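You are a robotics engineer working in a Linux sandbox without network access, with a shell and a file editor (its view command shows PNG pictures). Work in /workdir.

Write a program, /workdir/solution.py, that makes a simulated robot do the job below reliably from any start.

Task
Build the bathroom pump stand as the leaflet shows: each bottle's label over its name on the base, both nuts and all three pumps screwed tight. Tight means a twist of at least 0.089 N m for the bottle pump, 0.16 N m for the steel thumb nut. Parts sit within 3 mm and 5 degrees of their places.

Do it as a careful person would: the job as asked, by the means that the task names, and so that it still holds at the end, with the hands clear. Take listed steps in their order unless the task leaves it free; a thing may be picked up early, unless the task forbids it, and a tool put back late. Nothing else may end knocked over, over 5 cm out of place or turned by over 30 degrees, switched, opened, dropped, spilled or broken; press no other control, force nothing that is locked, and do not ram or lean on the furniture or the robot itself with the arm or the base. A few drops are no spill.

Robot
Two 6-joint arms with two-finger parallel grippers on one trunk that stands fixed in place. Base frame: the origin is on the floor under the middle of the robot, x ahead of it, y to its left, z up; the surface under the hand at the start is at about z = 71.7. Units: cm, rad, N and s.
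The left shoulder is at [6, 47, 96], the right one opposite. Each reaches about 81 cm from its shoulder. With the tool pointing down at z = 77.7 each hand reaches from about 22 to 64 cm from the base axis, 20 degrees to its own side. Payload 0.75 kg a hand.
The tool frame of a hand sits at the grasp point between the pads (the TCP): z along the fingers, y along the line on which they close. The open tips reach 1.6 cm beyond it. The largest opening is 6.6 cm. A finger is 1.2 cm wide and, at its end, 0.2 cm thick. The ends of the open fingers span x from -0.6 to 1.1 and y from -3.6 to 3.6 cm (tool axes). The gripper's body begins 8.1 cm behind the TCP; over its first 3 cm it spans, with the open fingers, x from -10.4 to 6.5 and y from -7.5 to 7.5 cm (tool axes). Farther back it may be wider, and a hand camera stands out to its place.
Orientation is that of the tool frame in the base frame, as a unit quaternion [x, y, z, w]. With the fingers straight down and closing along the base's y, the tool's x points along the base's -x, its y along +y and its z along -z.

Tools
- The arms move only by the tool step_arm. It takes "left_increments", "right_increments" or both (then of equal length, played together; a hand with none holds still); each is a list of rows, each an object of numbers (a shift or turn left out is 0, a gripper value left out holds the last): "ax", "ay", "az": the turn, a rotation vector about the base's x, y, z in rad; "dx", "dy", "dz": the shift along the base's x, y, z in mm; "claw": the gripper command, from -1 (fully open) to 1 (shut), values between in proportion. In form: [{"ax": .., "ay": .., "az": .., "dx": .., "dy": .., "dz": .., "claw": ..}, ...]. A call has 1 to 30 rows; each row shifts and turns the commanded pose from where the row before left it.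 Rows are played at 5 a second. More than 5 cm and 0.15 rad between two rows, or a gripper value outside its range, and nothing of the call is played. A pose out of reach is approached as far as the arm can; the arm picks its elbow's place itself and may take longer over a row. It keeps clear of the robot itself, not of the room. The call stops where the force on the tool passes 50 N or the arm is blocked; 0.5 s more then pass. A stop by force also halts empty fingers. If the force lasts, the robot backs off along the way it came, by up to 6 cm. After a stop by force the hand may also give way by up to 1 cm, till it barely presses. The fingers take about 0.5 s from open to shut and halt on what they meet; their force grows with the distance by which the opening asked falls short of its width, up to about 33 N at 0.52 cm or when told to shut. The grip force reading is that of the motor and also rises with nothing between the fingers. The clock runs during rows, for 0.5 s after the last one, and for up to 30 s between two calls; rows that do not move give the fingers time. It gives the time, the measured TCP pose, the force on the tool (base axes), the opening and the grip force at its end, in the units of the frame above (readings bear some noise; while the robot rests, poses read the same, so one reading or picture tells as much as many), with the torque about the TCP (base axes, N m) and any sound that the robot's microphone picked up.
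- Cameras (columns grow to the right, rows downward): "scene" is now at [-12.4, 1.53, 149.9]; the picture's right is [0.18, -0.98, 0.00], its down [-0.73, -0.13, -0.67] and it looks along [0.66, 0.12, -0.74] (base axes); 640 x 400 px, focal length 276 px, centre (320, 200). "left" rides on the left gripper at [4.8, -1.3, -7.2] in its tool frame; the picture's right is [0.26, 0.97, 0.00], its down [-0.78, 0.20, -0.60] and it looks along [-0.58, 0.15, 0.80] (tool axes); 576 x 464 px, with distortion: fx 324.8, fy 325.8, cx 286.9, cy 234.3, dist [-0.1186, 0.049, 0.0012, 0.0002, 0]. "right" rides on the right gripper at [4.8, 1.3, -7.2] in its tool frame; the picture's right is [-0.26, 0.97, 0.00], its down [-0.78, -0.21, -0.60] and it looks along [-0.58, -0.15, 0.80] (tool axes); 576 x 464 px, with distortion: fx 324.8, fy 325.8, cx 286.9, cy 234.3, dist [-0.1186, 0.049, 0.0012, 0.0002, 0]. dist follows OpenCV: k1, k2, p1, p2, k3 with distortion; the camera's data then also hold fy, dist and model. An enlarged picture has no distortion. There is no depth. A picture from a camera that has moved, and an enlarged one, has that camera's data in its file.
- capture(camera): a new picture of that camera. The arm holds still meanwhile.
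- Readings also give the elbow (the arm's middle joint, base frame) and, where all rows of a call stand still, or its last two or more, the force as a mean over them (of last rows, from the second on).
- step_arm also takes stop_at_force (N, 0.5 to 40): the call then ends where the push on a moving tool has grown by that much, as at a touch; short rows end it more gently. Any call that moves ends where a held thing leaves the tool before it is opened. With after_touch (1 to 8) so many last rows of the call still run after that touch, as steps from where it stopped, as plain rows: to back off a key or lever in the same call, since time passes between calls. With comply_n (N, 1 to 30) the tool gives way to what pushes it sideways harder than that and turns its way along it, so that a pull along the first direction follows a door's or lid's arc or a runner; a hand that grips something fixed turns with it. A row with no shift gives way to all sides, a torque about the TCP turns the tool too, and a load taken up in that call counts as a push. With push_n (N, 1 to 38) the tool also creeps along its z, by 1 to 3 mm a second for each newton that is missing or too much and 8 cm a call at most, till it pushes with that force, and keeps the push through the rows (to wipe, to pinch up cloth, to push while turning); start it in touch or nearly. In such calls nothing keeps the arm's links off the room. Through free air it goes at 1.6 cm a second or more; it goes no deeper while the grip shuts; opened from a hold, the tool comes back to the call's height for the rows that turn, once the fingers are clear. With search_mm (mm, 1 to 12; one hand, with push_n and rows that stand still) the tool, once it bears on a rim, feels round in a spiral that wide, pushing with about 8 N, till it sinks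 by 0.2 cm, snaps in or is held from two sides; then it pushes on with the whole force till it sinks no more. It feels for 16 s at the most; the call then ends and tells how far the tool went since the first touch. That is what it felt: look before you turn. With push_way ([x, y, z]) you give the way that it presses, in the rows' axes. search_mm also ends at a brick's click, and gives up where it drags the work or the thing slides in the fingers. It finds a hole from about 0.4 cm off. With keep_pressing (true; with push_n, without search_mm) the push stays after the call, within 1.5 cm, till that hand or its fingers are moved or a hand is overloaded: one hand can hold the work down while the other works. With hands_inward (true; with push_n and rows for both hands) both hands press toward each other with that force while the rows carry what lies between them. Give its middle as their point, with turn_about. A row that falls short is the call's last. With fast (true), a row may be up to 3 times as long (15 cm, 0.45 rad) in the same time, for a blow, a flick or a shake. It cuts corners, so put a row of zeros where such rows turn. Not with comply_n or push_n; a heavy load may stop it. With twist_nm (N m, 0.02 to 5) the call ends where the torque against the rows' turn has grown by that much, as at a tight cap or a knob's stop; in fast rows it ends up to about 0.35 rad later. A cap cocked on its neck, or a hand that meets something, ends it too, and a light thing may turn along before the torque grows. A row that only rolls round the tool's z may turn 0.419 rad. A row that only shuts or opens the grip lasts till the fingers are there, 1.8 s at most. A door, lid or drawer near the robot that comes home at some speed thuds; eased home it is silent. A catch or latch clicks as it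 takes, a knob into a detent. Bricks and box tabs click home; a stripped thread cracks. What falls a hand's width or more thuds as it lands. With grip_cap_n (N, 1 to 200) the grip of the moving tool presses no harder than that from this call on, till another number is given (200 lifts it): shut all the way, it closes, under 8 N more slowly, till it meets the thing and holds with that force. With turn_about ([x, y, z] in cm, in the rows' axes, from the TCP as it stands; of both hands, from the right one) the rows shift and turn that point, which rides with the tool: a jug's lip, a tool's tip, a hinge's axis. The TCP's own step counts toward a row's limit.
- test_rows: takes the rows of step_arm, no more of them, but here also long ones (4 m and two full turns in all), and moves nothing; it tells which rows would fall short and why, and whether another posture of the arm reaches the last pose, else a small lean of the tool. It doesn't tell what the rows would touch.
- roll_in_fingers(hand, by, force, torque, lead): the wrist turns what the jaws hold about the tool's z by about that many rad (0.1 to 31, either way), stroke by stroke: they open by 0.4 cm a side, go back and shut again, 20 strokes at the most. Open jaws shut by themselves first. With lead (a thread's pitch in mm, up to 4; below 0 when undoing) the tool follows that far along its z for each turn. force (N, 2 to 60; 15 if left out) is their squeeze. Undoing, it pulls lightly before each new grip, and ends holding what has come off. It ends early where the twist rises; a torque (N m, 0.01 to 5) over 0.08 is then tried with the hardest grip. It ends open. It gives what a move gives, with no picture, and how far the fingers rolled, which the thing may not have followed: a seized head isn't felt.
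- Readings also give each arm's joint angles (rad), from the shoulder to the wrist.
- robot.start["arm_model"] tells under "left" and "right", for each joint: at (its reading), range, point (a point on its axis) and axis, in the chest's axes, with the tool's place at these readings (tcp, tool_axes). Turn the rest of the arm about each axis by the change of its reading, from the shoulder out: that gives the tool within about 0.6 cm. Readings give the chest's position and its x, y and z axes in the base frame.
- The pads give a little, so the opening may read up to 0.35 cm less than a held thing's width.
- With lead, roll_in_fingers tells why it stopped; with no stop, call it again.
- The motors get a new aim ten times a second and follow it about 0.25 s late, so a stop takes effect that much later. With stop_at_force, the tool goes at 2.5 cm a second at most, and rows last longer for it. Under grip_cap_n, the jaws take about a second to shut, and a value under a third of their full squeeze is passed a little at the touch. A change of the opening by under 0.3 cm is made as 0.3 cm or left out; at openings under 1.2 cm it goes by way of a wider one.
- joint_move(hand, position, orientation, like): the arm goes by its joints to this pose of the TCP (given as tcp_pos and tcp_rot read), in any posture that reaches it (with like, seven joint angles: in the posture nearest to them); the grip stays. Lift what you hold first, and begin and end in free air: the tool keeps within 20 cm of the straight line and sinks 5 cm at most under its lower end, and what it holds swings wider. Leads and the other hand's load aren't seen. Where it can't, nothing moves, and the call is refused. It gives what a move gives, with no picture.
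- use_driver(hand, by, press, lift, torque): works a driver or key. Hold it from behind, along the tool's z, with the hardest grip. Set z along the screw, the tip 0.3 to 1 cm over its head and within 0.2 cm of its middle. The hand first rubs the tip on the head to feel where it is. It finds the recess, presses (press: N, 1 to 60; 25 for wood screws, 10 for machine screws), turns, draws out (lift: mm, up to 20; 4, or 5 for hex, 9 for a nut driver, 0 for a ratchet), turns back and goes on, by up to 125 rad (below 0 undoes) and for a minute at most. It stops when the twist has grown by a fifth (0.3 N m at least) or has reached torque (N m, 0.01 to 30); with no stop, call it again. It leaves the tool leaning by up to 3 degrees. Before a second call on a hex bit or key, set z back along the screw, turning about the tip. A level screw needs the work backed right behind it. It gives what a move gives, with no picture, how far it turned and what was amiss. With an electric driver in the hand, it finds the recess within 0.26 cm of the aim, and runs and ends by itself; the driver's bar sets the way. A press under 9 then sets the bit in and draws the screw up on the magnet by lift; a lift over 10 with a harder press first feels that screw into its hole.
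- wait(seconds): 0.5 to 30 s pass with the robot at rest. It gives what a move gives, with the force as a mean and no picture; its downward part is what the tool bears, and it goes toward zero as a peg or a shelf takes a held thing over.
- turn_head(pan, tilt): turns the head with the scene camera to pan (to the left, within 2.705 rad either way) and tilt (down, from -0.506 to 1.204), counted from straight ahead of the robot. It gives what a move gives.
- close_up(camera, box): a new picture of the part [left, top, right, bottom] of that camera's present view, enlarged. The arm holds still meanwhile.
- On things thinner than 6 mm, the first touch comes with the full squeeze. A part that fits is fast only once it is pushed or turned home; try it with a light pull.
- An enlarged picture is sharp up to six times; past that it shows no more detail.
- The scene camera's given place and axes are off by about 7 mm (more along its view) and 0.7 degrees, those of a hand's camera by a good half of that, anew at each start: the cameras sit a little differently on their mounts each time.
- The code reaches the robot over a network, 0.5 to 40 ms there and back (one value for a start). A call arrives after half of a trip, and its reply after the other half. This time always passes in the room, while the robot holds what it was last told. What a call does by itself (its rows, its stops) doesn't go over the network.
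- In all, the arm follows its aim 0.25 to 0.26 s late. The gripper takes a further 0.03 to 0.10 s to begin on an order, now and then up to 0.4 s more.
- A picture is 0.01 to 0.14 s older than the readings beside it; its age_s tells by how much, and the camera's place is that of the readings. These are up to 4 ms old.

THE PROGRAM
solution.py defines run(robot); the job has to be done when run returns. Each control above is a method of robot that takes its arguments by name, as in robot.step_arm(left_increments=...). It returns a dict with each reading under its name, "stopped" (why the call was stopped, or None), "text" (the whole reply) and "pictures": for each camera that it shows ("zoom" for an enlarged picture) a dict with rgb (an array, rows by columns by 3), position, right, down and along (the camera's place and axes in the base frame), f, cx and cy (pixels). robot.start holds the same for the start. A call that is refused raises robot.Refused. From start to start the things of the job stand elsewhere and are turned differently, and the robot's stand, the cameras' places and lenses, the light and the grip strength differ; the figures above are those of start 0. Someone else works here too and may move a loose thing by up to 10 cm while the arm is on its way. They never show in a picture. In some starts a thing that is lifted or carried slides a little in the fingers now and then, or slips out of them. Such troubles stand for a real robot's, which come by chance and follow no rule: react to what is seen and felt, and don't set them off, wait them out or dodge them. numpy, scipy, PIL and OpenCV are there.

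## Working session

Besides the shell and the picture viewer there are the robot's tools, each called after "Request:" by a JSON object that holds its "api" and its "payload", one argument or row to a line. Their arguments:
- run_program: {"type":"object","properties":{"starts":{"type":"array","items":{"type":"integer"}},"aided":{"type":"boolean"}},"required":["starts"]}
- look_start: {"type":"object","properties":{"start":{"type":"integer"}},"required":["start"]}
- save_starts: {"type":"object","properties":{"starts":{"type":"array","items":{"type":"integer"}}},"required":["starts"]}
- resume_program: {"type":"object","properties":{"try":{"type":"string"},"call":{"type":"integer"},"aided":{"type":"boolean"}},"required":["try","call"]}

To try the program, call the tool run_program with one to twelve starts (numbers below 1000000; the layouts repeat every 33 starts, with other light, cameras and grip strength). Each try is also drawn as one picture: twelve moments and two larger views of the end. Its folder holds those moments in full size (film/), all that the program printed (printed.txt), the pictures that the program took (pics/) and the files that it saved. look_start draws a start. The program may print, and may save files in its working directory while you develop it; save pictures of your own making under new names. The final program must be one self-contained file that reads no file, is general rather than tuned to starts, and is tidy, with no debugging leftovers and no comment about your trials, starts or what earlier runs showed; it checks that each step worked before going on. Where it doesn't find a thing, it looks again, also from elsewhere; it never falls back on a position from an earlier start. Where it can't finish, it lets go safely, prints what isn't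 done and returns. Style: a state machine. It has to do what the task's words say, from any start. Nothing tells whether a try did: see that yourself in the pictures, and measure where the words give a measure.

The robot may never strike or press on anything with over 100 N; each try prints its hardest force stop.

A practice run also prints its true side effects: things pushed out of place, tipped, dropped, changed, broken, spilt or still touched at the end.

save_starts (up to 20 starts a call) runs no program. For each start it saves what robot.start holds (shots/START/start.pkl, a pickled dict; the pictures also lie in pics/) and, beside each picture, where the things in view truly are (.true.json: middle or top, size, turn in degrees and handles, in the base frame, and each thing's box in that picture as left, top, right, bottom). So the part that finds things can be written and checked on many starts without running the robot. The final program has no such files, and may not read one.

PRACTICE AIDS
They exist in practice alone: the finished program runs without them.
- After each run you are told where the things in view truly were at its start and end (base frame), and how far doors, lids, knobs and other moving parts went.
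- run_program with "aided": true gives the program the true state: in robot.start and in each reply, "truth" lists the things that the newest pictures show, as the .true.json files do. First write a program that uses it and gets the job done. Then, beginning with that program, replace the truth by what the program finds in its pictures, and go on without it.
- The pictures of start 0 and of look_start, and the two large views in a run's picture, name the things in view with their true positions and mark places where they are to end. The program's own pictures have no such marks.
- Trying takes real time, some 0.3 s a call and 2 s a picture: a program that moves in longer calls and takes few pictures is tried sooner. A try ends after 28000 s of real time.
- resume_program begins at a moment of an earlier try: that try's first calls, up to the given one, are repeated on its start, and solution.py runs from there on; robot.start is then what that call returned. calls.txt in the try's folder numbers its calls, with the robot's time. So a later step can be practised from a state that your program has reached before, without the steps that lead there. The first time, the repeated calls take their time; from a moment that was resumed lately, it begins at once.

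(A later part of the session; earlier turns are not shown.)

```bash
cd /workdir && cat src/e_arm.py src/f_world.py
```

```text
# ---------------------------------------------------------------------------------------------
# The arms
# ---------------------------------------------------------------------------------------------

UPPER_ARM, FOREARM, HAND_LENGTH = np.array([5.955, 0.0, 30.0]), 30.0, 19.976
JOINT_LOW = np.array([-1.6, -1.3, 0.42, -2.8, 0.25, -2.9])
JOINT_HIGH = np.array([1.9, 1.12, 2.8, 2.8, 2.08, 2.9])
SAG = np.array([0.0, 0.009, 0.012, 0.04, 0.04, 0.0])
FRICTION = np.array([0.005, 0.009, 0.009, 0.0015, 0.0, 0.005])
FLEX = rad([0.0, 0.08, 0.33, 1.0, 0.6, 0.0])
# An arm's errors: its joints' offsets, its camera's place, its mounting, and how much it flexes.
ERROR_SPREAD = np.r_[0.02, 0.012, 0.012, 0.05, 0.05, 0.05, 0.3, 0.3, 0.6, 0.005, 0.005, 0.005,
                     0.4, 0.4, 0.3, 0.005, 0.005, 0.3]
FULL_OPENING = 6.6


def weight_on_joints(q):
    """How strongly the arm's own weight turns each joint."""
    pitch = q[1] + q[2]
    s, c = np.sin(pitch), np.cos(pitch)
    elbow = s + 0.2 * (s * np.cos(q[4]) + c * np.cos(q[3]) * np.sin(q[4]))
    return np.array([0, 1.35 * np.sin(q[1] + 0.196) + elbow, elbow, -0.2 * s * np.sin(q[3]) * np.sin(q[4]),
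                     0.2 * (c * np.sin(q[4]) + s * np.cos(q[3]) * np.cos(q[4])), 0])


class Kinematics:
    """One arm's geometry, and the errors between its readings and where it truly is."""

    def __init__(self, side, start):
        self.side, self.sign = side, -1 if side == "left" else 1
        self.shoulder = np.round(start["chest position"], 1) + (6, -47 * self.sign, 0)
        self.mount = inv(self.tool_reading(start)) @ camera_pose(start["pictures"][side])
        self.set_errors(np.zeros(len(ERROR_SPREAD)))

    def set_errors(self, errors):
        self.errors = errors
        self.root = pose(self.shoulder) @ from_vector(np.r_[errors[12:17], 0])
        self.camera_mount = self.mount @ from_vector(errors[6:12])

    def tool_reading(self, reply):
        axes = Rotation.from_quat(reply[self.side + "_tcp_rot"]).as_matrix()
        return pose(reply[self.side + "_tcp_pos"], axes)

    def frames(self, q, root=None):
        """The poses of shoulder, elbow, wrist and tool."""
        upper = (self.root if root is None else root) @ turn_z(self.sign * q[0]) @ turn_y(q[1])
        elbow = upper @ pose(UPPER_ARM) @ turn_y(q[2])
        wrist = elbow @ shift(z=FOREARM) @ turn_z(self.sign * q[3]) @ turn_y(q[4])
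        return upper, elbow, wrist, wrist @ turn_z(self.sign * q[5]) @ shift(z=HAND_LENGTH)

    def forward(self, q):
        return self.frames(q)[3]

    def nominal(self, reading):
        """The tool's pose as the robot itself reckons it."""
        return self.frames(reading, pose(self.shoulder))[3]

    def jacobian(self, q):
        """The tool's nudge for a turn of each joint."""
        upper, elbow, wrist, tool = self.frames(q)
        axes = np.array([self.sign * UP, upper[:3, 1], elbow[:3, 1], self.sign * elbow[:3, 2], wrist[:3, 1],
                         self.sign * wrist[:3, 2]])
        places = np.array([m[:3, 3] for m in (upper, upper, elbow, wrist, wrist, wrist)])
        return np.c_[np.cross(axes, tool[:3, 3] - places), axes].T

    def joint_reading(self, reply):
        """The joint angles that agree best with all readings of a reply."""
        q = np.delete(reply[self.side + "_joint angles"], 2)
        trust = np.array([0.05, 0.05, 0.05, 0.6, 0.6, 0.6])
        slope = trust[:, None] * self.jacobian(q)
        gap = trust * difference(self.tool_reading(reply), self.nominal(q))
        return q + np.linalg.solve(slope.T @ slope + np.eye(6), slope.T @ gap)

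    def inverse(self, tool):
        """The joint angles for one tool pose or many, elbow up and wrist bent forward; NaN if too far."""
        tool = inv(self.root) @ tool
        x, y, z = np.moveaxis(tool[..., :3, 3] - HAND_LENGTH * tool[..., :3, 2], -1, 0)
        length, bend = norm(UPPER_ARM), np.arctan2(UPPER_ARM[0], UPPER_ARM[2])
        cosine = (x * x + y * y + z * z - length ** 2 - FOREARM ** 2) / (2 * length * FOREARM)
        elbow, waist = np.arccos(np.where(np.abs(cosine) < 1, cosine, np.nan)), np.arctan2(y, x)
        lean = np.arctan2(np.hypot(x, y), z) - np.arctan2(FOREARM * np.sin(elbow), length + FOREARM * cosine)
        cw, sw, cp, sp = (f(angle)[..., None] for angle in (waist, lean + elbow) for f in (np.cos, np.sin))
        outward, w1 = cw * tool[..., 0, :3] + sw * tool[..., 1, :3], cw * tool[..., 1, :3] - sw * tool[..., 0, :3]
        w0, w2 = cp * outward - sp * tool[..., 2, :3], sp * outward + cp * tool[..., 2, :3]
        return np.stack([self.sign * waist, lean - bend, elbow + bend, self.sign * np.arctan2(w1[..., 2], w0[..., 2]),
                         np.arccos(np.clip(w2[..., 2], -1, 1)), self.sign * np.arctan2(w2[..., 1], -w2[..., 0])], -1)

    def offsets(self, reading):
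        return self.errors[:6] + FLEX * (1 + self.errors[17]) * weight_on_joints(reading)

    def true_joints(self, reading):
        return reading + self.offsets(reading)

    def reading_for(self, q):
        return q - self.offsets(q - self.errors[:6])

    def camera(self, q):
        return self.forward(q) @ self.camera_mount

    def slack(self, q):
        """How far each joint is from the end of its range, and the hand's back from the forearm."""
        reading = q - self.errors[:6]
        bend, roll = q[..., 4:5], q[..., 5:]
        folded = 10.4 * np.sin(bend) * -np.cos(roll) - 8.9 * np.cos(bend)
        return np.concatenate([np.minimum(reading - JOINT_LOW, JOINT_HIGH - reading), (12.4 - folded) / 6], -1)

    def strain(self, q):
        """The cost of postures: infinite where a joint has no play left."""
        slack = np.nan_to_num(self.slack(q), nan=-1.0)
        cost = (np.clip(1 - slack / 0.25, 0, 1) ** 2).sum(-1) + np.abs(q) @ (0, 0, 0, 0.2, 0, 0.05)
        return np.where(slack.min(-1) > 0.03, cost, np.inf)

    def solve(self, tool):
        """The true joint angles for a tool pose within the joints' ranges, or None."""
        q = self.inverse(tool)
        return q if (self.slack(q) > 0).all() else None


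class Mishap(Exception):
    """A step didn't go as planned."""


class Arm(Kinematics):
    """Moves one arm along joint paths, making up for its sag and friction."""

    def __init__(self, rig, side):
        super().__init__(side, rig.reply)
        self.rig, self.load = rig, None
        self.forget_command()

    @property
    def reading(self):
        return self.joint_reading(self.rig.reply)

    @property
    def q(self):
        return self.true_joints(self.reading)

    @property
    def tool(self):
        return self.forward(self.q)

    @property
    def opening(self):
        return self.rig.reply[self.side + "_gripper_width"]

    def forget_command(self):
        """Takes the command from the readings, after the robot has set it by itself."""
        self.goal, self.bias = self.reading, np.zeros(6)
        self.aim = self.goal - SAG * weight_on_joints(self.goal)

    def take_stock(self):
        """With nothing touching the hand, learns how far the joints rest from their goal."""
        bias = self.bias + self.goal - self.reading
        if norm(self.jacobian(self.goal)[:3] @ bias) > 2.2:
            self.forget_command()
            raise Mishap("the hand is held back")
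        self.goal, self.bias = self.reading, bias

    def rows(self, path, fast=False):
        rows, (longest, widest) = [], (14.0, 0.43) if fast else (4.7, 0.14)
        for q in path:
            goal = self.reading_for(q)
            step = goal - self.goal
            slack = np.sign(step) * (np.abs(step) > 2e-4) * FRICTION
            aim = goal - SAG * weight_on_joints(goal) + slack + self.bias
            change = difference(self.nominal(aim), self.nominal(self.aim))
            count = int(max(norm(change[:3]) / longest, norm(change[3:]) / widest)) + 1
            tools = [self.nominal(a) for a in np.linspace(self.aim, aim, count + 1)]
            for before, after in zip(tools, tools[1:]):
                numbers = difference(after, before) * (10, 10, 10, 1, 1, 1)
                rows.append(dict(zip(("dx", "dy", "dz", "ax", "ay", "az"), numbers.tolist())))
            self.goal, self.aim = goal, aim
        return rows

    def play(self, rows, **options):
        for first in range(0, len(rows), 30):
            reply = self.rig.call("step_arm", **{self.side + "_increments": rows[first:first + 30]}, **options)
            if reply["stopped"] or "out of reach" in reply["text"]:
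                self.forget_command()
                raise Mishap(reply["stopped"] or "out of reach")

    def follow(self, path, free=True, fast=False, rest=1, **options):
        """Runs through a list of true joint angles; free tells that nothing touches the hand."""
        if fast:
            options["fast"] = True
        self.play(self.rows(path, fast) + [{"dx": 0.0}] * rest, **options)
        if free:
            self.take_stock()

    def sweep(self, a, b, length=4.0, angle=0.13):
        """Joint angles from a (left out) to b, so close that the tool moves little between them."""
        tools = [self.forward(q) for q in np.linspace(a, b, 5)]
        changes = np.array([difference(m, n) for m, n in zip(tools, tools[1:])])
        count = int(4 * max(norm(changes[:, :3], axis=1).max() / length, norm(changes[:, 3:], axis=1).max() / angle))
        return list(np.linspace(a, b, count + 2)[1:])

    def line(self, a, b, length=1.0):
        """Joint angles that take the tool straight from pose a (left out) to b."""
        change = difference(b, a)
        count = int(max(norm(change[:3]) / length, norm(change[3:]) / 0.1)) + 1
        path = [self.solve(nudged(a, change * k / count)) for k in range(1, count + 1)]
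        if any(q is None for q in path) or not np.abs(np.diff([self.inverse(a)] + path, axis=0)).max() < 0.6:
            raise Mishap("the arm has no straight way to its aim")
        return path

    def go_straight(self, tool, length=1.0, free=True):
        self.follow(self.line(self.tool, tool, length), free)

    def fine_step(self, q, held, target, leeway):
        """Joint angles near q that bring the frame held in the hand to its target.

        The waist and the elbow stick and slip, so they are left out where the leeway (a nudge)
        allows it.
        """
        for joints in ([3, 4], [3, 4, 5], [1, 3, 4], [1, 3, 4, 5], [0, 1, 3, 4, 5], list(range(6))):
            result = q.copy()
            for _ in range(3):
                tool = self.forward(result)
                slope = self.jacobian(result)
                slope[:3] += np.cross(slope[3:].T, tool[:3, :3] @ held[:3, 3]).T
                miss = difference(target, tool @ held)
                result[joints] += np.linalg.lstsq(slope[:, joints] / leeway[:, None], miss / leeway)[0]
            if (np.abs(difference(target, self.forward(result) @ held)) < leeway).all():
                break
        if np.abs(result - q).max() > 0.5:
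            raise Mishap("the arm has no way to its aim")
        return result

    def steer(self, held, target, leeway, tolerance, tries=6):
        """In free air, corrects the arm till the held frame is sideways within the tolerance."""
        for _ in range(tries):
            miss = difference(target, self.tool @ held)
            if norm(miss[:2]) < tolerance and (np.abs(miss[2:]) < leeway[2:]).all():
                return
            step = self.fine_step(self.q, held, target, leeway) - self.q
            step[4] *= 0.5 if abs(step[4]) < 0.006 else 1
            self.follow([self.q + step])

    def press(self, held, target, leeway, length=0.4):
        """Leads the held frame toward a target that it may not get to; gives where it got."""
        start = self.true_joints(self.goal)
        self.follow(self.sweep(start, self.fine_step(start, held, target, leeway), length), free=False)
        return self.tool @ held

    def set_opening(self, width, **options):
        self.play([{"claw": float(np.clip(1 - 2 * width / FULL_OPENING, -1, 1))}], **options)

    def roll(self, angle, **options):
        """Turns the hand clockwise about its own axis; gives the torque that it then exerts."""
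        start = self.true_joints(self.goal)
        steps = np.linspace(0, angle, int(abs(angle) / 0.41) + 2)[1:]
        self.follow([start + (0, 0, 0, 0, 0, self.sign * step) for step in steps], False, True, 0, **options)
        return -np.dot(self.rig.reply[self.side + "_wrist_torque"], self.tool[:3, 2])

    def parts(self, q, opening):
        """The solids of fingers, palm and forearm."""
        _, elbow, _, tool = self.frames(q)
        return [fingers_solid(round(opening, 1)).at(tool), PALM.at(tool), FOREARM_SOLID.at(elbow)]


class Rig:
    """The robot, its last readings and its two arms."""

    def __init__(self, robot):
        self.robot, self.reply = robot, robot.start
        self.arms = [Arm(self, "left"), Arm(self, "right")]

    def call(self, name, **arguments):
        reply = getattr(self.robot, name)(**arguments)
        if "left_tcp_pos" in reply:
            self.reply = reply
        return reply


class Calibration:
    """Finds the errors of both arms, and the base's pose, from hand-camera sights of the base."""

    BASE_SPREAD = np.array([1.5, 1.5, 1.5, 0.03])
    SIGHT_FLOOR = np.diag(np.square([0.03, 0.03, 0.03, 0.0015, 0.0015, 0.0015]))

    def __init__(self, arms, base):
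        self.arms, self.first_base, self.base = list(arms), base, base
        self.sights, self.state = [], np.zeros(4 + 2 * len(ERROR_SPREAD))

    def sight(self, arm, reading, view, fit):
        """A fit as the base's pose in the camera, with the matrix that weighs its error."""
        axes = np.kron(np.eye(2), fit.pose[:3, :3])
        covariance = 4 * np.linalg.inv(axes.T @ fit.information @ axes + 0.1 * np.eye(6)) + self.SIGHT_FLOOR
        weight = np.linalg.cholesky(np.linalg.inv(covariance)).T
        return arm, reading, inv(view.camera) @ fit.pose, weight

    def _adopt(self, state):
        x, y, z, yaw = state[:4] * self.BASE_SPREAD
        self.state, self.base = state, nudged(self.first_base, np.array([x, y, z, 0, 0, yaw]))
        for arm, errors in zip(self.arms, state[4:].reshape(2, -1)):
            arm.set_errors(errors * ERROR_SPREAD)

    def misfits(self):
        return np.array([weight @ to_vector(inv(arm.camera(arm.true_joints(reading)) @ seen) @ self.base)
                         for arm, reading, seen, weight in self.sights])

    def update(self):
        def residuals(state):
            self._adopt(state)
            misfits = self.misfits()
            return np.r_[(misfits / (1 + (misfits ** 2).sum(1, keepdims=True) / 16) ** 0.4).ravel(), state]

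        self._adopt(least_squares(residuals, self.state, method="lm", xtol=1e-4, ftol=1e-4).x)


# ---------------------------------------------------------------------------------------------
# What is known about the things on the table
# ---------------------------------------------------------------------------------------------

ZONE = ((19, -64), (82, 70))
SEAT, PUMP_SEAT, PUMP_TRAVEL, NUT_TRAVEL = 0.8, 12.85, 0.8, 0.62
UPRIGHT, LOOSE = (0.6, 0.6, 0.2, 0.01, 0.01, 0.1), (0.6, 0.6, 0.6, 0.15, 0.15, 0.15)


def pump_lying(height, lean=0.0):
    return shift(z=height) @ turn_y(PI / 2 + lean) @ shift(z=-0.8) @ turn_z(PI)


class Kind:
    """A sort of thing: how it looks and how it may rest on the table.

    usual and rare are the resting poses that are searched for first and last. A fit counts from
    the given quality on, and the thing is looked at from the given distance.
    """

    def __init__(self, name, shape, usual, rare, quality, distance, sketch=None):
        self.name, self.shape, self.sketch = name, shape, sketch or shape
        self.usual, self.rare, self.quality, self.distance = usual, rare, quality, distance

    def spread(self, where):
        """How far a pose found by the search may be off."""
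        return LOOSE if self.name == "pump" or (self.name == "bottle" and where[2, 2] < 0.99) else UPRIGHT


EYE = np.eye(4)
KINDS = {kind.name: kind for kind in (
    Kind("leaflet", LEAFLET, turned(turn_z(-2.7), 2.3, 0.025), [], 0.75, 45),
    Kind("holder", HOLDER, turned(EYE, PI, 0.06) + turned(shift(z=11.25) @ turn_y(PI / 2) @ shift(z=-5.35), 2 * PI, 0.1),
         turned(shift(z=4.47) @ turn_x(1.76), 2 * PI, 0.06) + turned(shift(z=10.7) @ turn_x(PI), PI, 0.06), 0.62, 40),
    Kind("base", BASE, turned(EYE, PI, 0.045), [], 0.6, 36),
    Kind("plate", PLATE, turned(shift(z=REST_HEIGHT), PI, 0.045), turned(EYE, PI, 0.045), 0.7, 34),
    Kind("bottle", BOTTLE, turned(EYE, PI / 2, 0.17),
         [rest for height, lean in ((2.3, 0), (3.8, 0.3), (3.8, -0.2))
          for rest in turned(shift(z=height) @ turn_y(PI / 2 + lean) @ shift(z=-6), 2 * PI, 0.09)], 0.56, 28),
    Kind("nut", NUT, [EYE, shift(z=0.6)], [shift(z=NUT_TOP) @ turn_x(PI)], 0.72, 21),
    Kind("pump", PUMP, [rest for height in (1.42, 2.05) for rest in turned(pump_lying(height), 2 * PI, 0.05)],
         [rest for height, lean in ((2.8, 0), (1.5, 0.15), (1.9, -0.15), (2.9, 0.17), (2.6, -0.2))
          for rest in turned(pump_lying(height, lean), 2 * PI, 0.06)], 0.55, 27, PUMP_SKETCH))}


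class Thing:
    """A thing of the job. Its pose is None while it is lost; slot is its pose on the base."""

    def __init__(self, kind, name=None):
        self.kind, self.name = KINDS[kind], name or kind
        self.slot, self.twisted, self.tight, self.moves = None, 0.0, False, 0
        self.lose()

    def lose(self):
        self.pose, self.solid, self.slot, self.examined = None, None, None, False
        self.faces, self.twisted, self.tight = np.full(4, np.nan), 0.0, False

    def set_pose(self, where):
        self.pose, self.solid = where, self.kind.shape.solid.at(where)

    @property
    def done(self):
        return self.slot is not None and (self.tight or self.kind.name in ("bottle", "plate"))


class World:
    def __init__(self, shoulder_height):
        self.table, self.deck, self.rest = 72.0, DECK.at(shift(z=shoulder_height)), None
        self.leaflet, self.holder, self.base, self.plate = (Thing(n) for n in ("leaflet", "holder", "base", "plate"))
        self.bottles = [Thing("bottle", name + " bottle") for name in ("body wash", "conditioner", "shampoo")]
        self.nuts, self.pumps = [Thing("nut") for _ in range(2)], [Thing("pump") for _ in range(3)]
        self.steps = [self.bottles, [self.plate], self.nuts, self.pumps]
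        self.parts = sum(self.steps, [])
        self.things = [self.leaflet, self.holder, self.base] + self.parts
        self.pockets = [POCKET_PITCH, 0, -POCKET_PITCH]
        xs, ys = (np.arange(low + 2, high, 2.0) for low, high in zip(*ZONE))
        self.grid = np.array(list(itertools.product(xs, ys, [0.0])))
        self.unseen = np.ones(len(self.grid))

    def solids(self, *left_out):
        things = [t.solid for t in self.things if t.solid and t not in left_out]
        return things + [self.deck] + ([self.rest] if self.rest else [])

    @property
    def mounted(self):
        return [t for t in self.parts if t.slot is not None]

    def move_base(self, where):
        self.base.set_pose(where)
        for thing in self.mounted:
            thing.set_pose(where @ thing.slot)

    def mount(self, thing, slot):
        thing.slot = slot
        thing.set_pose(self.base.pose @ slot)

    def stand(self):
        """The shape of the base with the bottles and the plate that are on it, and those things."""
        members = [t for t in self.mounted if t.kind.name in ("bottle", "plate")]
        return Shape.joined([(BASE, EYE)] + [(t.kind.shape, t.slot) for t in members]), members + [self.base]

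    def slots(self, thing):
        """The poses on the base in which this thing may be let go, with a cost for each."""
        if thing in self.bottles:
            return [shift(self.pockets[self.bottles.index(thing)], 0, SEAT)], [0]
        if thing is self.plate:
            return [shift(z=POST_TOP) @ turn_z(yaw) for yaw in (0, PI)], [0, 0]
        if thing in self.nuts:
            places, z = (-POST_X, POST_X), POST_TOP + PLATE_THICKNESS + NUT_TRAVEL
        else:
            places, z = self.pockets, PUMP_SEAT + PUMP_TRAVEL
        taken = [t.slot[0, 3] for t in self.mounted if t.kind is thing.kind]
        slots = [shift(x, 0, z) @ turn for x in places if all(abs(x - other) > 1 for other in taken)
                 for turn in turned(EYE, 2 * PI, PI / 12)]
        return slots, [0.08 * abs(slot[0, 3]) for slot in slots]
```

```bash
cd /workdir && cat dev/lib.py dev/rec.py dev/sv.py dev/pics.py tools/build.py tools/x.sh tools/lay.py dev/t_cal.py dev/x0.py
```

```text
import glob,pickle,sys,os,time,json
for _f in sorted(glob.glob('/workdir/src/*.py')): exec(compile(open(_f).read(),_f,'exec'))
np.set_printoptions(precision=3,suppress=True,linewidth=220)
def draw(v,shape,M,im=None,s=1,col=(255,0,255),others=()):
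    if im is None: im=cv2.resize(v.rgb[...,::-1].astype(np.uint8),None,fx=s,fy=s,interpolation=cv2.INTER_CUBIC)
    P,u,n,t=v.outline(shape,M,others)
    for a,b in zip(u,n):
        t=np.array([b[1],-b[0]])*1.5
        cv2.line(im,tuple(np.round(((a-t+.5)*s-.5)*16).astype(int)),tuple(np.round(((a+t+.5)*s-.5)*16).astype(int)),col,1,cv2.LINE_AA,4)
    return im
def dots(v,P,im=None,s=1,col=(255,0,255)):
    if im is None: im=cv2.resize(v.rgb[...,::-1].astype(np.uint8),None,fx=s,fy=s,interpolation=cv2.INTER_CUBIC)
    for a in v.project(P):
        if abs(a).max()<5000: cv2.circle(im,tuple(np.round(((a+.5)*s-.5)*16).astype(int)),12,col,-1,cv2.LINE_AA,4)
    return im
def tile(ims,cols):
    h=max(i.shape[0] for i in ims);w=max(i.shape[1] for i in ims);rows=(len(ims)+cols-1)//cols
    O=np.zeros((h*rows,w*cols,3),np.uint8)
    for k,i in enumerate(ims): O[k//cols*h:k//cols*h+i.shape[0],k%cols*w:k%cols*w+i.shape[1]]=i
    return O
def gam(im,g=.5): return (255*(im/255.)**g).astype(np.uint8)
def truth_pose(t):
    return pose(t['centre'])@turn_z(rad(t['yaw']))


import pickle as _pk, time as _time, base64 as _b64, zlib as _zl
np.set_printoptions(precision=3,suppress=True,linewidth=200)
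class Rec:
    def __init__(s,robot):
        s.r=robot; s.log=[('start',{},robot.start)]; s.last=robot.start; s.Refused=robot.Refused; s.start=robot.start
    def __getattr__(s,name):
        if name.startswith('_'): raise AttributeError(name)
        def f(**kw):
            r=getattr(s.r,name)(**kw)
            s.log.append((name,kw,r))
            if 'left_tcp_pos' in r: s.last=r
            else: r['reading']={k:v for k,v in s.last.items() if k not in('pictures','text')}
            return r
        return f
    def save(s):
        _pk.dump(s.log,open('log.pkl','wb'))
def unblob(b): return _pk.loads(_zl.decompress(_b64.b64decode(b)))
exec(open('/workdir/dev/lib.py').read())
SHORT={'pump stand base':'base','square shampoo bottle':'sh','square conditioner bottle':'co','square body wash bottle':'bw','collar plate':'pl','bottle pump':'pu','steel thumb nut':'nut','wooden plate rest':'rest','wooden pump holder':'hold','pump stand leaflet':'leaf'}
def survey(s,fix=True):
    run=glob.glob(f'/workdir/runs/00[78]_start{s}')[0];L=pickle.load(open(run+'/log.pkl','rb'));T={}
    for n,kw,r in L:
        for t in r.get('truth',[]):
            k=SHORT.get(t['name']);
            if k and not any(norm(np.array(o['centre'])-t['centre'])<.8 for o in T.setdefault(k,[])): T[k].append(t)
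    V=[View(r['pictures']['zoom'],camera_pose(r['pictures']['zoom'])) for n,kw,r in L if n=='close_up']
    f=f'/workdir/dev/cache/cam{s}.pkl'
    if fix and os.path.exists(f):
        for v in V: v.camera=pickle.load(open(f,'rb'))
    return V,T,L
def foot(t): return pose(t['centre'])@turn_z(rad(t['yaw']))@shift(z=-t['size'][2]/2)
def coarse(V,items,R=16):
    best=np.zeros((2*R+1,2*R+1));d=np.arange(-R,R+1)
    for v in V:
        gx,gy=(cv2.Sobel(cv2.GaussianBlur(v.smooth.sum(2),(0,0),1),cv2.CV_32F,*a)/24 for a in((1,0),(0,1)))
        for sh,M in items:
            P,u,n,t=v.outline(sh,M)
            if not len(P): continue
            U=u[:,None]+np.stack(np.meshgrid(d,d),-1).reshape(-1,2)
            g=abs(v.sample(U,gx)*n[:,:1]+v.sample(U,gy)*n[:,1:]);best+=(g/(g+8)).sum(0).reshape(best.shape)
    j,i=np.unravel_index(best.argmax(),best.shape);return d[i],d[j]
if __name__=='__main__':
    os.makedirs('dev/cache',exist_ok=True)
    for s in range(20):
        V,T,L=survey(s,False);items=[(sh,foot(t)) for k,sh in(('base',BASE),('pl',PLATE),('sh',BOTTLE),('co',BOTTLE),('bw',BOTTLE),('hold',HOLDER),('nut',NUT)) for t in T.get(k,[]) if t['tilt']<3]
        dx,dy=coarse(V,items,26);C0=V[0].camera;C=C0@from_vector([0,0,0,dy/V[0].f,-dx/V[0].f,0])
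        for reach in(12,8,6,4,3,2):
            for v in V: v.camera=C
            Hh=np.diag(1/np.square([.7,.7,.7,.012,.012,.012]));g=Hh@difference(C0,C);q=[]
            for sh,M in items:
                f=Fit(sh,M,V,[1e3]*6,(),);f.pose=M
                for v in V:
                    m=f._measure(sh,v,reach,())
                    if m:
                        sl,off,st=m;r=M[:3,3]-C[:3,3];J=-np.c_[sl[:,:3],sl[:,3:]+np.cross(r,sl[:,:3])];w=.05*st/(1+(off/(.3*reach))**2)**2
                        Hh+=J.T@(J*w[:,None]);g+=J.T@(w*off);q.append((abs(off)<1)&(st>.3))
            C=nudged(C,np.linalg.solve(Hh,g))
        print(s,dx,dy,difference(C,C0),np.concatenate(q).mean().round(2),{k:len(v) for k,v in T.items() if k in('pu','nut','leaf','hold')},foot(T['base'][0])[2,3].round(2));pickle.dump(C,open(f'dev/cache/cam{s}.pkl','wb'))
def mosaic(s,fix=True):
    V,T,L=survey(s,fix);return View(stitch([r['pictures']['zoom'] for n,kw,r in L if n=='close_up']),V[0].camera),T
def pump_truth(t):
    R=turn_z(rad(t['yaw']-90))@turn_y(rad(t['tilt']))@turn_z(PI);return pose(t['centre'])@R@shift(0,.72,2.7)
exec(open('/workdir/dev/lib.py').read())
run=sys.argv[1];L=pickle.load(open(run+'/log.pkl','rb'));sc=float(sys.argv[3]) if len(sys.argv)>3 else .6;cols=int(sys.argv[4]) if len(sys.argv)>4 else 4
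ims=[]
for i,(n,kw,r) in enumerate(L):
    if n=='close_up' and (r.get('what') or '-') in sys.argv[2].split(','):
        im=cv2.resize(gam(r['pictures']['zoom']['rgb'][...,::-1],.8),None,fx=sc,fy=sc,interpolation=cv2.INTER_AREA);cv2.putText(im,f"{i} {r.get('what')}",(5,15),0,.5,(255,0,255),1);ims.append(im)
if len(sys.argv)>5: ims=eval('ims['+sys.argv[5]+']')
cv2.imwrite('v/a.png',tile(ims,cols));print(len(ims))
# usage: build.py [extra files...] [name=pickle ...] [-upto X]
import sys,glob,base64,zlib
src=sorted(glob.glob('/workdir/src/*.py'));args=sys.argv[1:]
if '-upto' in args:
    i=args.index('-upto');src=[f for f in src if f.split('/')[-1][0]<=args[i+1]];del args[i:i+2]
out=''.join(open(f).read() for f in src)
for a in args:
    if '=' in a:
        n,f=a.split('=');out+=f'\n{n}={base64.b64encode(zlib.compress(open(f,"rb").read()))!r}\n'
    else: out+=open(a).read()
open('/workdir/solution.py','w').write(out);compile(out,'solution.py','exec');print(len(out.splitlines()),'lines')
cd /workdir && python3 tools/build.py dev/rec.py dev/x0.py "$@" CAL=dev/cal0.pkl ST0=dev/st0.pkl
import json,glob,sys
for s in range(int(sys.argv[1]),int(sys.argv[2])):
    th={}
    for c in ('scene','left','right'):
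        for t in json.load(open(f'shots/{s}/pics/000_{c}.true.json'))['things']:
            th[(t['name'],tuple(t['centre']))]=t
    print('start',s)
    ab={'pump stand base':'base','square shampoo bottle':'sh','square conditioner bottle':'co','square body wash bottle':'bw','collar plate':'pl','bottle pump':'pu','steel thumb nut':'nut','wooden pump holder':'hold','wooden plate rest':'rest','pump stand leaflet':'leaf'}
    print('  '+'; '.join(f"{ab.get(t['name'],t['name'])} {t['centre'][0]:.0f},{t['centre'][1]:.0f},{t['centre'][2]} y{t['yaw']:.0f}"+(f" T{t['tilt']}" if t['tilt'] else '') for t in th.values() if t['name']!='wooden plate rest'))
    if s<3: print('   ',set((ab[t['name']],tuple(t['size'])) for t in th.values()))
exec(open('/workdir/dev/lib.py').read())
def zooms(run,K):
    L=pickle.load(open(run+'/log.pkl','rb'));V=[]
    for i,(n,kw,r) in enumerate(L):
        if n=='close_up':
            pc=r['pictures']['zoom'];v=View(pc,camera_pose(pc));v.cam=kw['camera'];v.i=i;v.nominal=v.camera;v.rd=r['reading']
            if v.cam!='scene': v.q=K[v.cam].joint_reading(v.rd)
            V.append(v)
    return L,V
def calib(s,n=22):
    run=f'runs/006_start{s}';out,B,st=pickle.load(open(run+'/cal.pkl','rb'));K={a:Kinematics(a,st) for a in('left','right')}
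    L,V=zooms(run,K);V=V[1:];C=Calibration(K.values(),B);F=[]
    for v,o in zip(V,out):
        M=v.camera@o['M'];f=Fit(BASE,M,[v],[1,1,1,.1,.1,.1],(3,2,2));F.append(f)
    for side in K:
        C.sights+=[C.sight(K[v.cam],v.q,v,f) for v,f in zip(V,F) if v.cam==side][:n]
    t=time.time();C.update();t=time.time()-t
    return K,C,V,F,B,t
if __name__=='__main__':
  for s in(0,9,13):
    K,C,V,F,B,t=calib(s);print(s,'time',t)
    print(' base',difference(C.base,B),'misfit rms',np.sqrt((C.misfits()**2).mean()))
    for k in K.values(): print(' ',k.side,'off',np.degrees(k.errors[:6]),'eye',k.errors[6:9],np.degrees(k.errors[9:12]),'root',k.errors[12:15],np.degrees(k.errors[15:17]),k.errors[17].round(2))
    K2,C2,*_=calib(s,7)
    for side in K:
        E=[]
        for x in(-11.6,0,11.6):
            for yaw in(0,1.5,3,4.5):
                M=B@shift(x,0,14)@turn_z(yaw)@turn_y(PI);q=K[side].solve(M)
                if q is None: continue
                r=K[side].reading_for(q);E.append(difference(inv(C2.base)@K2[side].forward(K2[side].true_joints(r)),inv(C.base)@M))
        if E: print('  7 views vs 22',side,np.abs(E).max(0))
    if s==0:
        sc=C.base@inv(F[0].pose)@V[0].camera
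        pickle.dump(({a:(k.errors,k.mount) for a,k in K.items()},C.base,inv(V[0].camera)@sc),open('dev/cal0.pkl','wb'))
DOWN=turn_y(PI)
def ori(yaw,tilt=0,az=0):
    "tool down, yawed, then leaning by tilt so that the fingers point toward azimuth az (deg)"
    return turn_z(rad(az))@turn_y(-rad(tilt))@turn_z(rad(yaw-az))@DOWN
def goto(A,M,**kw):
    q=A.solve(M)
    if q is None: print('no ik',A.side,M[:3,3]);return False
    A.follow(A.sweep(A.q,q),**kw);return True
def lookpose(A,target,R,dist,px=(0,-.33)):
    C=R@A.camera_mount;d=C[:3,:3]@unit(np.array([px[0],px[1],1]))
    return pose(np.array(target)-d*dist-C[:3,3])@R
def zoom(rig,side,box=(127,0,449,260),**tag):
    r=rig.call('close_up',camera=side,box=[float(b) for b in box]);r.update(tag);return r
def scene_zoom(rig,cam,P,half,**tag):
    pc=rig.robot.start['pictures']['scene'];v=View(pc,cam);u=v.project(np.array(P,float));h=half*pc['f']/norm(P-v.eye)
    return zoom(rig,'scene',np.clip((u[0]-1.6*h,u[1]-h,u[0]+1.6*h,u[1]+h),0,[640,400]*2),**tag)
PARK=np.array([-.6,-.6,2.05,0,1.7,0])
def setup(robot):
    R=Rec(robot);cal,B,sc=unblob(CAL);st=unblob(ST0)
    R.start=dict(robot.start,pictures=st['pictures']);rig=Rig(R)
    for A in rig.arms: A.mount=cal[A.side][1];A.set_errors(cal[A.side][0])
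    return R,rig,B,camera_pose(st['pictures']['scene'])@sc
def hview(rig,A,box=(127,0,449,260),**tag):
    r=zoom(rig,A.side,box,**tag);v=View(r['pictures']['zoom'],A.camera(A.q),[fingers_solid(round(A.opening,1)).at(A.tool)]);r['cam']=v.camera;r['tool']=A.tool;return v
def sview(rig,sc,P,half,**tag):
    pc=unblob(ST0)['pictures']['scene'];l=put(inv(sc),P);u=l[:2]/l[2]*pc['f']+[pc['cx'],pc['cy']];h=half*pc['f']/l[2]
    r=zoom(rig,'scene',np.clip((u[0]-1.6*h,u[1]-h,u[0]+1.6*h,u[1]+h),0,[640,400]*2),**tag);r['cam']=sc
    return View(r['pictures']['zoom'],sc,[s.at(A.tool) for A in rig.arms for s in(PALM,fingers_solid(round(A.opening,1)))])
def straight(A,M,step=1.,**kw):
    p=A.line(A.tool,M,step)
    if p is None: raise Exception('no line')
    A.follow(p,**kw)
def trim(A,M,tip=1.,tol=.06,tries=6):
    E=[]
    for k in range(tries+1):
        e=difference(M@shift(z=tip),A.tool@shift(z=tip));E.append(norm(e[:3]))
        if (norm(e[:3])<tol and norm(e[3:])<.015) or k==tries: break
        dq=A.solve(M)-A.q;dq=np.where(abs(dq)>[4e-4,6e-4,6e-4,15e-4,5e-4,3e-3],dq,0)
        if abs(dq[4])<.006: dq[4]*=.4
        A.follow([A.q+dq])
    return np.array(E)
def truth0(x,y,h,yaw): return pose(np.array([x-.8,y-.16,71.613+h]))@turn_z(rad(yaw))
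def lookat(rig,A,P,dist,yaws,tilt=0,az=0):
    V=[]
    for yaw in yaws:
        if goto(A,lookpose(A,P,ori(yaw,tilt,az),dist)): V.append(hview(rig,A))
    return V
FLAT=[1,1,.1,1e-3,1e-3,.1]
def frc(rig,A): return np.array(rig.reply[A.side+'_wrist_force'])
def refit_base(rig,A,B,others=()):
    V=lookat(rig,A,put(B,(0,0,4)),34,[20,90]);f=Fit(BASE,B,V,[.5,.5,.3,1e-3,1e-3,.02],others=others);print('base',f.quality.round(2),difference(f.pose,B));return f.pose
LW=np.array([.02,.02,.2,.04,.04,.015]);LP=np.array([.02,.02,.2,.025,.025,.004]);LN=np.array([.02,.02,.15,.03,.03,.3])
def said(r): return [l for l in r['text'].split('\n') if not l.startswith(('left_','right_','chest','head','clock')) and 'joints allow' not in l]
def seat(rig,A,H,D,stops,L,taps=2,tol=.06,mm=3):
    "stops: heights at which it may hang, descending"
    for k in range(taps):
        n=len(rig.robot.log);A.steer(H,shift(z=stops[0]+.4)@D,L,tol,8);print('  steer',len(rig.robot.log)-n,to_vector(inv(D)@A.tool@H))
        z=max(stops[-1]-.8,-.3);e=to_vector(inv(D)@A.press(H,shift(z=z)@D,L));print('  z',z,e,frc(rig,A))
        if e[2]<stops[-1]-.3: break
        if k<taps-1: A.press(H,shift(z=stops[0]+.4)@D,L);A.take_stock()
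    else:
        t=rig.reply['clock'];r=rig.call('step_arm',**{A.side+'_increments':[{'dx':0.}]*2},push_n=5,search_mm=mm);A.forget_command()
        e=to_vector(inv(D)@A.tool@H);print('  search',round(rig.reply['clock']-t,1),said(r)[0],e)
        A.play([{'dx':0.}]*2);print('  rest',to_vector(inv(D)@A.tool@H),frc(rig,A))
    if e[2]>.1:
        e=to_vector(inv(D)@A.press(H,shift(z=-.3)@D,L));print('  down',e,frc(rig,A))
    return e
def tq(rig,A): return np.array(rig.reply[A.side+'_wrist_torque'])
def roll(A,to,step=.4,**kw):
    q=A.true_joints(A.goal);n=int(abs(to-A.goal[5])/step)+1;p=[q+[0,0,0,0,0,d] for d in np.linspace(0,to-A.goal[5],n+1)[1:]]
    r=A.rig.call('step_arm',**{A.side+'_increments':A.rows(p,True)},fast=True,**kw)
    if r['stopped']: A.forget_command()
    return r
def room(A,q,opening,obst,table,lim=1.):
    up,el,wr,T=A.frames(q);parts=[fingers_solid(round(opening,1)).at(T),PALM.at(T),FOREARM_SOLID.at(el)]
    return min([lim]+[p.low[2]-table for p in parts]+[p.gap(o,lim) for p in parts for o in obst])
def stand(B): return [BASE.solid.at(B),PLATE.solid.at(B@shift(z=12)),PLATFORM]+[BOTTLE.solid.at(B@shift(x,0,.8)) for x in(-6.25,0,6.25)]
```

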